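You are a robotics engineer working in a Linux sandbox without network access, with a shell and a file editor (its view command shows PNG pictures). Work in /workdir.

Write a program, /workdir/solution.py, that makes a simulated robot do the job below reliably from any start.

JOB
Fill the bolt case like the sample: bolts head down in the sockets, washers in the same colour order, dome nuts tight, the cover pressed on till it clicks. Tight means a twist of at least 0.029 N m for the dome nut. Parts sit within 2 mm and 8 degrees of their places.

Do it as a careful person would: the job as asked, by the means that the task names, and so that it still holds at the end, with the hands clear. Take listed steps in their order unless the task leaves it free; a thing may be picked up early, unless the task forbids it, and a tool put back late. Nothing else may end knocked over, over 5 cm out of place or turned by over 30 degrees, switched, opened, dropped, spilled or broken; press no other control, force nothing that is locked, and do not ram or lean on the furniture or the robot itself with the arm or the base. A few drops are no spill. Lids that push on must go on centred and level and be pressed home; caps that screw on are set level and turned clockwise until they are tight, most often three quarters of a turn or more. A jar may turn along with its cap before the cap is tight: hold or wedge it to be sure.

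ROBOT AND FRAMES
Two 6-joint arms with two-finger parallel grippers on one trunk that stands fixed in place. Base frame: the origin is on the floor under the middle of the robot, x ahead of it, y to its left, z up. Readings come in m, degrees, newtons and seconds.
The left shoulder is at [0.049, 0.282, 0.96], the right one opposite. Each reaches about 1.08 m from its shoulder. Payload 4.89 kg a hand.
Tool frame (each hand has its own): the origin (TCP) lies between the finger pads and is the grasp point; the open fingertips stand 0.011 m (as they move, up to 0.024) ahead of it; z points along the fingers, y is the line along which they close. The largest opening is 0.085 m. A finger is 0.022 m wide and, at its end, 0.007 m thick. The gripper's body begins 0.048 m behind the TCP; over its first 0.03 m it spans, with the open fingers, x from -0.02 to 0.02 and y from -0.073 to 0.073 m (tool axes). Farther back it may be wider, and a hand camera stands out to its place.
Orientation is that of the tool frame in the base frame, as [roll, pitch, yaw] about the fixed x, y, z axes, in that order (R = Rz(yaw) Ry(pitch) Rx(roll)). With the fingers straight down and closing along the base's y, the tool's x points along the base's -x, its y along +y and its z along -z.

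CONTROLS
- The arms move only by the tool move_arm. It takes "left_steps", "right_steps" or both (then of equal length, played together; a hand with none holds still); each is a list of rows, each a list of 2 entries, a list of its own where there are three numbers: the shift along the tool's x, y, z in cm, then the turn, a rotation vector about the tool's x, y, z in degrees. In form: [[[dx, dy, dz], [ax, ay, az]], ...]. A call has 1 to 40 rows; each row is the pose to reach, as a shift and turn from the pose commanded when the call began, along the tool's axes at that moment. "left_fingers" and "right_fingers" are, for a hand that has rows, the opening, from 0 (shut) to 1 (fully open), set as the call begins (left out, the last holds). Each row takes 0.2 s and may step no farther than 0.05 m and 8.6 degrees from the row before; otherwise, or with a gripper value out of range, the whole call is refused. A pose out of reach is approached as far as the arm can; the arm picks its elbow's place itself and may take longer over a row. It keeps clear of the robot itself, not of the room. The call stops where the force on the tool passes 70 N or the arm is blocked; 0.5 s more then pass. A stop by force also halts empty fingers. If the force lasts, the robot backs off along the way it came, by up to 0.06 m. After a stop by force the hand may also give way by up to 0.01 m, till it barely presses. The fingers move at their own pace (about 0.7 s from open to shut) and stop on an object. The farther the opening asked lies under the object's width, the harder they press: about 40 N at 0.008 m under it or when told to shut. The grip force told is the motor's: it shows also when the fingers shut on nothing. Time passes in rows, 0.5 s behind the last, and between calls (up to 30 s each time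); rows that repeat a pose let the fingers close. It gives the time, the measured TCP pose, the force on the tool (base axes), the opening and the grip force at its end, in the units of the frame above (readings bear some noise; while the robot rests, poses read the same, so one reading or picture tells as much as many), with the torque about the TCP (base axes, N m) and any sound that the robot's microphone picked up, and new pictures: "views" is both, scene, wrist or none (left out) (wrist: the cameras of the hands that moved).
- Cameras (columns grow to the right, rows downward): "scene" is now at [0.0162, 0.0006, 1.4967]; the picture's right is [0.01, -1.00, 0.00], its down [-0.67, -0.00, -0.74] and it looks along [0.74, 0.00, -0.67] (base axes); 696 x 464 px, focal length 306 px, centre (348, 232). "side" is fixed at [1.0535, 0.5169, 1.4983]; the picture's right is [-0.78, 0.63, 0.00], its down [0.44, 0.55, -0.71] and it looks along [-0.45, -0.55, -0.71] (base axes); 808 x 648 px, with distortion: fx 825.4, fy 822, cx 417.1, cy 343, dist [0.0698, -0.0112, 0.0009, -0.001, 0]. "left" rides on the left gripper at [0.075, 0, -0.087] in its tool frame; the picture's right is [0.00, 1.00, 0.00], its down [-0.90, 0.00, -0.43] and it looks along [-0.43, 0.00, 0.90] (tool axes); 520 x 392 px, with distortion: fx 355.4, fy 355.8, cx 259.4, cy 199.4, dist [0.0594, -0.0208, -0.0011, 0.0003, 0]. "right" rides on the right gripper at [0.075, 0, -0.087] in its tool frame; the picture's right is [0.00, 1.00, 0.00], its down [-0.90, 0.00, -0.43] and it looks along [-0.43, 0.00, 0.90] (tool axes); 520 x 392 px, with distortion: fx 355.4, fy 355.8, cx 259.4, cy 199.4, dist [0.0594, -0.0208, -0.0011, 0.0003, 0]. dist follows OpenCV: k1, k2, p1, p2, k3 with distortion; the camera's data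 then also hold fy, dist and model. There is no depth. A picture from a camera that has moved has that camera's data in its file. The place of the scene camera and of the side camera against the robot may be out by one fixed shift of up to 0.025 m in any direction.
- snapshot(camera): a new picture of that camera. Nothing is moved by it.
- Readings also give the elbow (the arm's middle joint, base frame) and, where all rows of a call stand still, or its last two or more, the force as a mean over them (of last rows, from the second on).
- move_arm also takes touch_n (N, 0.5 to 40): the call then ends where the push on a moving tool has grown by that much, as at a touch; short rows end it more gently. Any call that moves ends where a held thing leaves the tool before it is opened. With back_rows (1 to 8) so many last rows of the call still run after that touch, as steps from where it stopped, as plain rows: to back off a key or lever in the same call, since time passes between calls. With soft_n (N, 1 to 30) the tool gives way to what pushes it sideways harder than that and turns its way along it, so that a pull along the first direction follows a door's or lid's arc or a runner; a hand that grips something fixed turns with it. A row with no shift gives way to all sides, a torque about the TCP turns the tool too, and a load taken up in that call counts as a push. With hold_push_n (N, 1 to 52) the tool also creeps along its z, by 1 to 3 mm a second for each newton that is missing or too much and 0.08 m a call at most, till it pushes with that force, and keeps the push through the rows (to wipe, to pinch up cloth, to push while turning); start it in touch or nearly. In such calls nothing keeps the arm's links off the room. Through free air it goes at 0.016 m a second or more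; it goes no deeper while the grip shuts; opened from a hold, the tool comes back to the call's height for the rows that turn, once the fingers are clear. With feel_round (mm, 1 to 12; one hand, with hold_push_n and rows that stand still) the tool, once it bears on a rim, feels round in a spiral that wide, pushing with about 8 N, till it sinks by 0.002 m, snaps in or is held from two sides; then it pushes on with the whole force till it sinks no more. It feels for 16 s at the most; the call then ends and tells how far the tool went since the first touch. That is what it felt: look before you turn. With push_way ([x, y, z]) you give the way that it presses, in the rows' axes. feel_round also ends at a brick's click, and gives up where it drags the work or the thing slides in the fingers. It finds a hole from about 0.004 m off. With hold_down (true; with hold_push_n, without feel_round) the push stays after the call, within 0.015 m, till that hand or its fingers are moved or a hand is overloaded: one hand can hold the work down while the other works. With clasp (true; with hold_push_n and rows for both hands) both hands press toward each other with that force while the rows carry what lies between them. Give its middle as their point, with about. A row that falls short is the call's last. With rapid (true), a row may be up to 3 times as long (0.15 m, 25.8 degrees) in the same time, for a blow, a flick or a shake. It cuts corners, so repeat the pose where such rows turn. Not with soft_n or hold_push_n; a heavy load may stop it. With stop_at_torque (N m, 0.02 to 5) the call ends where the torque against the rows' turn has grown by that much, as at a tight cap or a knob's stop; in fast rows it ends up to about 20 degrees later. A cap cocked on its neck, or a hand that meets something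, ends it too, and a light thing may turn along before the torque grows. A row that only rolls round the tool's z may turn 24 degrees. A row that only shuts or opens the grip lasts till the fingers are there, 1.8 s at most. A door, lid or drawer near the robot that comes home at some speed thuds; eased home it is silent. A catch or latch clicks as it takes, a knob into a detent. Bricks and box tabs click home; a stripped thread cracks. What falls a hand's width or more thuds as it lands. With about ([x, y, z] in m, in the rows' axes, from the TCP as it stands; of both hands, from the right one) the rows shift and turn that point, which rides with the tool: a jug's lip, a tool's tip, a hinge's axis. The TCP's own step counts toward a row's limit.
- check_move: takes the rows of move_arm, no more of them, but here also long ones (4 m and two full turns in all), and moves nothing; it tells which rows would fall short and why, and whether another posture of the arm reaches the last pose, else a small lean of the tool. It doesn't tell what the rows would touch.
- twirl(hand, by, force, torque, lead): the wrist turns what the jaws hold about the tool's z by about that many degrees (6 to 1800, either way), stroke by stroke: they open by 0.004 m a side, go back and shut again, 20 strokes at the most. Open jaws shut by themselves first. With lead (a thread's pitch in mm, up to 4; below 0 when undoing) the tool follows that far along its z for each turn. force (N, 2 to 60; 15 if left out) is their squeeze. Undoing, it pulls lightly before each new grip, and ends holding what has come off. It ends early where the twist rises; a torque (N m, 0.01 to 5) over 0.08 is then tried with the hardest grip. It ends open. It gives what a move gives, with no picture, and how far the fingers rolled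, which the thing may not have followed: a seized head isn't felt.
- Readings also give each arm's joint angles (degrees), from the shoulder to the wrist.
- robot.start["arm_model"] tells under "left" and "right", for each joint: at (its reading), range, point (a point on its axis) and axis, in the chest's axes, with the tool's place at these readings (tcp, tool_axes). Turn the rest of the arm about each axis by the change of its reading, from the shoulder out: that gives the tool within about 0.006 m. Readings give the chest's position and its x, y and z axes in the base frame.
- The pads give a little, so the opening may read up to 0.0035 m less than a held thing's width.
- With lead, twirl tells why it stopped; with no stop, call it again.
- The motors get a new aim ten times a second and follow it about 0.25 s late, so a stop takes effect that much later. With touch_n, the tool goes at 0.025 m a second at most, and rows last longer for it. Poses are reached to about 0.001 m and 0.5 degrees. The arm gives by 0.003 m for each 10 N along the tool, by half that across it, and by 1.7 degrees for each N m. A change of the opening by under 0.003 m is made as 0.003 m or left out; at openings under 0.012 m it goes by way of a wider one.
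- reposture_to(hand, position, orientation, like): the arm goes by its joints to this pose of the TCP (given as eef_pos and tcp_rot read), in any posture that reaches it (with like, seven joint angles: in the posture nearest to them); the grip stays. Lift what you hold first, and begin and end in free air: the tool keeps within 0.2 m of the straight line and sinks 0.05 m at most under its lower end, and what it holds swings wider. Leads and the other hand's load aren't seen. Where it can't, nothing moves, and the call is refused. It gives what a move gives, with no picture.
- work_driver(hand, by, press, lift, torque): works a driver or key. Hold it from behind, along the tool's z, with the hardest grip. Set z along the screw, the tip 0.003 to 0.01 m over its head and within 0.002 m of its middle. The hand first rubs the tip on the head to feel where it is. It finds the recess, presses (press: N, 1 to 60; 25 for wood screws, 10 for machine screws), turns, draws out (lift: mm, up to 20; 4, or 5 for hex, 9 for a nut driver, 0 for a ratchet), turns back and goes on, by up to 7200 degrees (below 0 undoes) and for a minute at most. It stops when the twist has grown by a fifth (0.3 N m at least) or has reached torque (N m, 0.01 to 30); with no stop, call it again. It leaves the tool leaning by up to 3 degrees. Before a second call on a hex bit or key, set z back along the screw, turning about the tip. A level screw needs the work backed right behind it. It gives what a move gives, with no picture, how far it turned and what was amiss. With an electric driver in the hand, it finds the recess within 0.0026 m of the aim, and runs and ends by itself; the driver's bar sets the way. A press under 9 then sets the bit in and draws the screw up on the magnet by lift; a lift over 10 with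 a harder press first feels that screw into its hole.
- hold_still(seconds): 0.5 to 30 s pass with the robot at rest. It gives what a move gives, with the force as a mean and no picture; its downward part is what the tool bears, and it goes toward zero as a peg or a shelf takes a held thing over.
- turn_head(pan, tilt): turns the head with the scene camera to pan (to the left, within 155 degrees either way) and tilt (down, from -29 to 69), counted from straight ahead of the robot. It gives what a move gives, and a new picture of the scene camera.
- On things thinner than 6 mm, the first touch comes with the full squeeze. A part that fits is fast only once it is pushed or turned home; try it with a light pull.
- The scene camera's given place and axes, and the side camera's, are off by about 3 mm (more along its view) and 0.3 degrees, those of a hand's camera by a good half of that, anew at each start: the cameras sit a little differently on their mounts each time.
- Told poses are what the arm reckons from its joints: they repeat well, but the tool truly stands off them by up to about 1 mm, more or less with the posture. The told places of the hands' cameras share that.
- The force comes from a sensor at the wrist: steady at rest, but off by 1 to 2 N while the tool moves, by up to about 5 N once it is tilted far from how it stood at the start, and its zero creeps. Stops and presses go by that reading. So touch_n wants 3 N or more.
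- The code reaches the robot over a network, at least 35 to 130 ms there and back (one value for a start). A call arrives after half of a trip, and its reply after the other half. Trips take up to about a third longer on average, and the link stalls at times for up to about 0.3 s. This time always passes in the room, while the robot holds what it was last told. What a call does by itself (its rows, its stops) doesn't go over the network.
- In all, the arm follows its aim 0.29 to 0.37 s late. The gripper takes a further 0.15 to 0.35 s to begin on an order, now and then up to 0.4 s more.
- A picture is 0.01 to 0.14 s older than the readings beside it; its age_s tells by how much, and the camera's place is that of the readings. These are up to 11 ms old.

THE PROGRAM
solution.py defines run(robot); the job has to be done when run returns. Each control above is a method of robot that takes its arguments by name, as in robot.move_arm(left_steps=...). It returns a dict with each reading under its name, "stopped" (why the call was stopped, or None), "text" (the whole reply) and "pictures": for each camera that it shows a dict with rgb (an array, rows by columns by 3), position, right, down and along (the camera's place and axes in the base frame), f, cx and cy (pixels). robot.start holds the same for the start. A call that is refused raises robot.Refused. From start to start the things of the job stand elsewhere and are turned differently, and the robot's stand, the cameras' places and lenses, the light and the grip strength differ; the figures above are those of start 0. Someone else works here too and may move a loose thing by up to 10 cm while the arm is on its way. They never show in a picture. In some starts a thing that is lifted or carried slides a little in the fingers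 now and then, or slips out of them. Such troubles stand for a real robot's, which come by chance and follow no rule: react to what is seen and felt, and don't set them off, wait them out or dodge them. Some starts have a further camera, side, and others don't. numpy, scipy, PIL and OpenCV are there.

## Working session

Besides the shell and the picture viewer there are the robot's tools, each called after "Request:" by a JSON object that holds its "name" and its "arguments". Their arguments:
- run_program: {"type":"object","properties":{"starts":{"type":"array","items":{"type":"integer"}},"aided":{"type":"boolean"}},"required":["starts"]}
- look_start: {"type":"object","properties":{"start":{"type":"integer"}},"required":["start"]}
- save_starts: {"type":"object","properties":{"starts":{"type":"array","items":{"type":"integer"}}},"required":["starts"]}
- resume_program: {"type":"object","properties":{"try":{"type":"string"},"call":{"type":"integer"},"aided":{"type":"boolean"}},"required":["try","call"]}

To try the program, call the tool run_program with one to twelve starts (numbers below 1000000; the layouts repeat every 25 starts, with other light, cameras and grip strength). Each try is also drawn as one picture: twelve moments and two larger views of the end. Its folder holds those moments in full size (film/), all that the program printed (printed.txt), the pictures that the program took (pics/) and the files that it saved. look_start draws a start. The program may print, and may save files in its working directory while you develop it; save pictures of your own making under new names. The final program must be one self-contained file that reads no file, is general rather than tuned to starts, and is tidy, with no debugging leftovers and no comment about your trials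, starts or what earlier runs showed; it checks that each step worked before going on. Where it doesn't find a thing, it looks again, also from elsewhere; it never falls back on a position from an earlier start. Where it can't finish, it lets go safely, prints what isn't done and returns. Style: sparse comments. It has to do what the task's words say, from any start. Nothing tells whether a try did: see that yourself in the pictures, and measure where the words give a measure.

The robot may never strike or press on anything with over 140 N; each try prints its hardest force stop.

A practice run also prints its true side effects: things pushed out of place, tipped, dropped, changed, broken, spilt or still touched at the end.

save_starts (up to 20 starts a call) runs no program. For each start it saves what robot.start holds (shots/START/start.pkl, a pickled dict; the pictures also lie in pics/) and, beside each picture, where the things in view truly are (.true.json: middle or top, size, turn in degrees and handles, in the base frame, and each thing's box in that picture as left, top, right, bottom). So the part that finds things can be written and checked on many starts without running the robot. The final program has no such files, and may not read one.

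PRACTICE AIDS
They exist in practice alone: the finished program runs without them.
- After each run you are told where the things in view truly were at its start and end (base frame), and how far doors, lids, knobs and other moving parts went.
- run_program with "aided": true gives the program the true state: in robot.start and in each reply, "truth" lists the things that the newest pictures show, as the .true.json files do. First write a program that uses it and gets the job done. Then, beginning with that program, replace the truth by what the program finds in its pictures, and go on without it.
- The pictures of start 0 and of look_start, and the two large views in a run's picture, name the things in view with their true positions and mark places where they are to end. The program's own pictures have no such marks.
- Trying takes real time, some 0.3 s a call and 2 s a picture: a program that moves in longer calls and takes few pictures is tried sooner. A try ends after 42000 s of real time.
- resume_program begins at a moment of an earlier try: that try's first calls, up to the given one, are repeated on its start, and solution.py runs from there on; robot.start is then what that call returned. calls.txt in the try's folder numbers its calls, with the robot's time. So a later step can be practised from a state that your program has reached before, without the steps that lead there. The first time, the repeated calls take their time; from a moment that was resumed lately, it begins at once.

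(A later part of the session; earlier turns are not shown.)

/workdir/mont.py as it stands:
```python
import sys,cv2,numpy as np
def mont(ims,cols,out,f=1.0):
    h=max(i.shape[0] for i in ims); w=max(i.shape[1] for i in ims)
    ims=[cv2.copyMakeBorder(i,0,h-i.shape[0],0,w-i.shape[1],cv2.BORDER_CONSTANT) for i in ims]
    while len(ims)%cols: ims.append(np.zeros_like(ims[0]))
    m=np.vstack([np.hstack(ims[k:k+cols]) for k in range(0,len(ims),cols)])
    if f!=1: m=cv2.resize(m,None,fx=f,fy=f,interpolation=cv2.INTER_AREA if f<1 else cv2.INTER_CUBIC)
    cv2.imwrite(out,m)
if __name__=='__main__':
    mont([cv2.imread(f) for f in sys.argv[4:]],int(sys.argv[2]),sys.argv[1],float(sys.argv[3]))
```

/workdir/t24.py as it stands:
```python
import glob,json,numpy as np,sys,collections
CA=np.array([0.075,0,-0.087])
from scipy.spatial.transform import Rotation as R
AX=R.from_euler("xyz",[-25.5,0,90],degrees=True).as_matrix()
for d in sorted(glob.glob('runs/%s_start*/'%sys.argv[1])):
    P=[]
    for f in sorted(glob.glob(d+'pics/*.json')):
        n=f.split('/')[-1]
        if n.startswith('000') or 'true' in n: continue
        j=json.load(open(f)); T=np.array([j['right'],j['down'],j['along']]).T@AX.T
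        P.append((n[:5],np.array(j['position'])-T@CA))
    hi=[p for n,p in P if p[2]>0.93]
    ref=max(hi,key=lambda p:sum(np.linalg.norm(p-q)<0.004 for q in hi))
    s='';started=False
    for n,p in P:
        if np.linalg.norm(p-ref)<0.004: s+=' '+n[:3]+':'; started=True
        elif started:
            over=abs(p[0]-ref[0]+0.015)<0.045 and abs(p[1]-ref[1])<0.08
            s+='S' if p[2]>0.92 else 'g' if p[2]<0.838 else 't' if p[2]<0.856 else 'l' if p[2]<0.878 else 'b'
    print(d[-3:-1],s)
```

View /workdir/v/a.png

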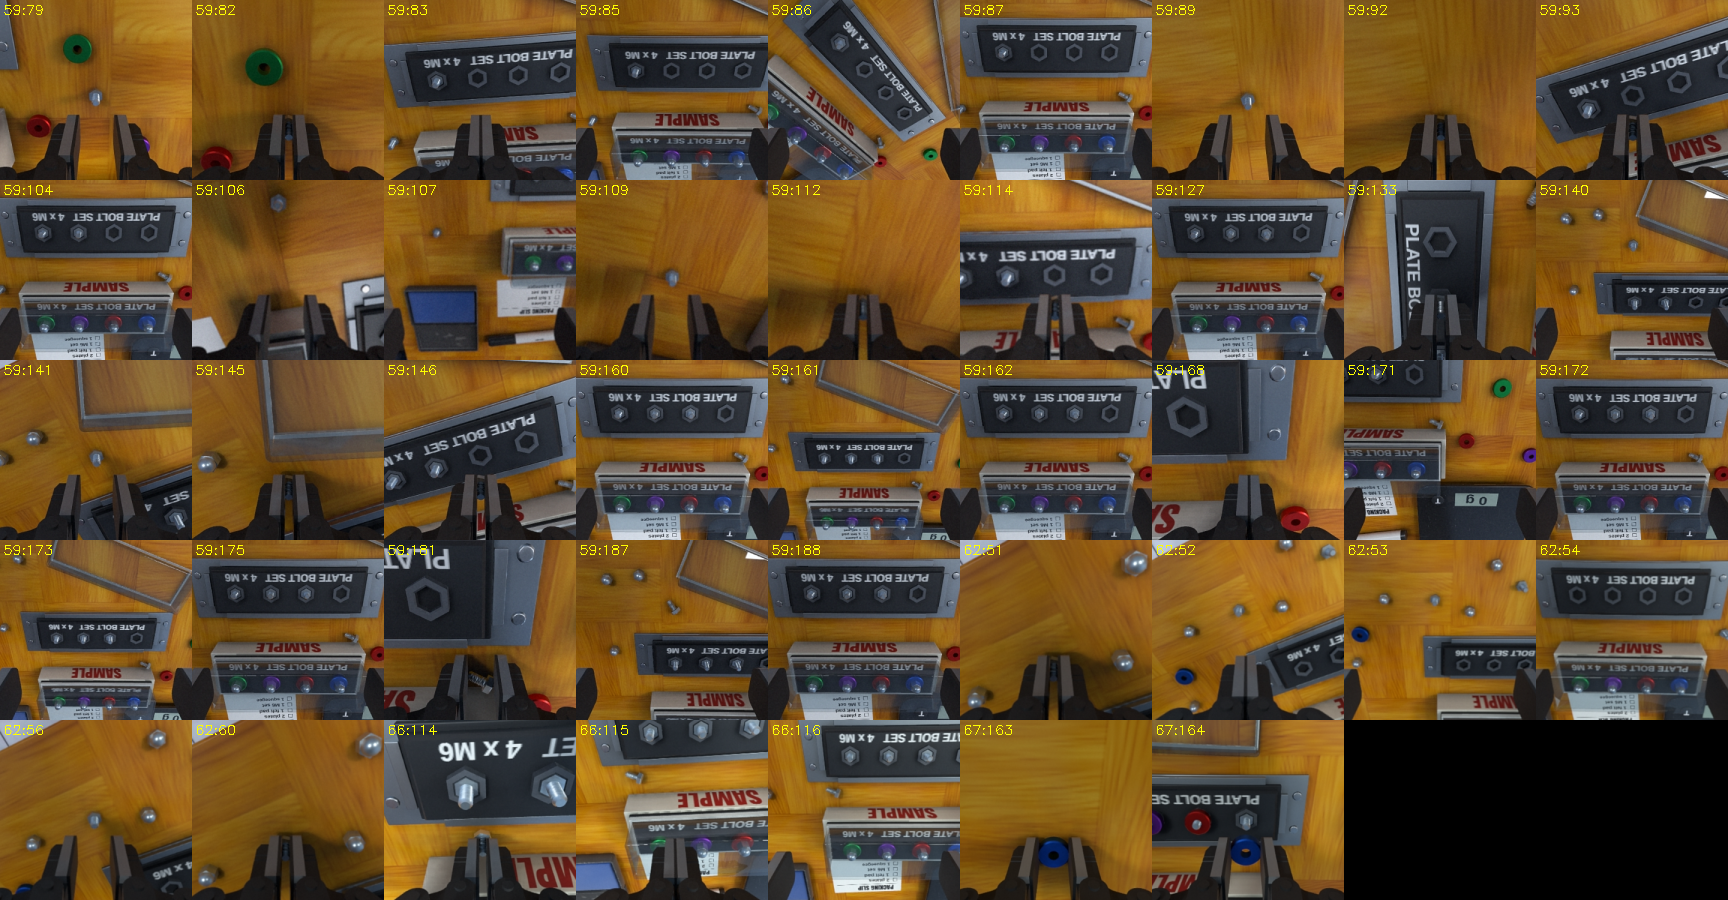

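```bash
cd /workdir && python t24.py 043 | grep ^62 | cut -c1-100; python - <<'E'
import cv2,glob
from mont import mont
fs=[f for f in sorted(glob.glob('runs/043_start62/pics/*.png')) if 60<=int(f.split('/')[-1][:3])<=70][:4]
mont([cv2.resize(cv2.imread(f),(312,235)) for f in fs],4,'v/a.png',1)
E
```

```text
62  046:lgbS 054:lgbS 063:lgb 081:lgb 099:lgb 120:lgb 138:lgbb 151:lgbb 167:lgbb 182:lgbb 194:lgbttt
```

View /workdir/v/a.png

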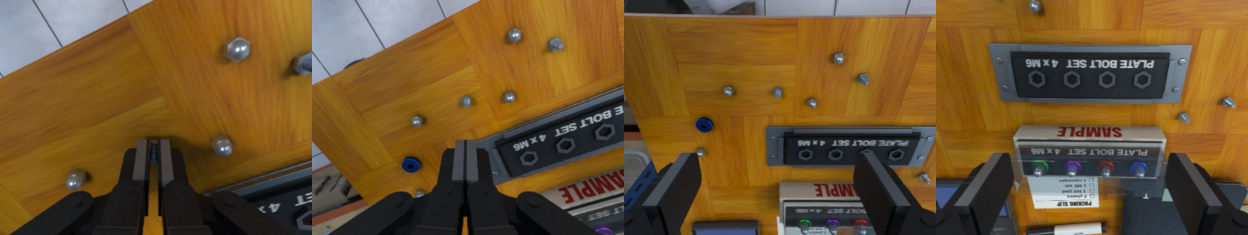

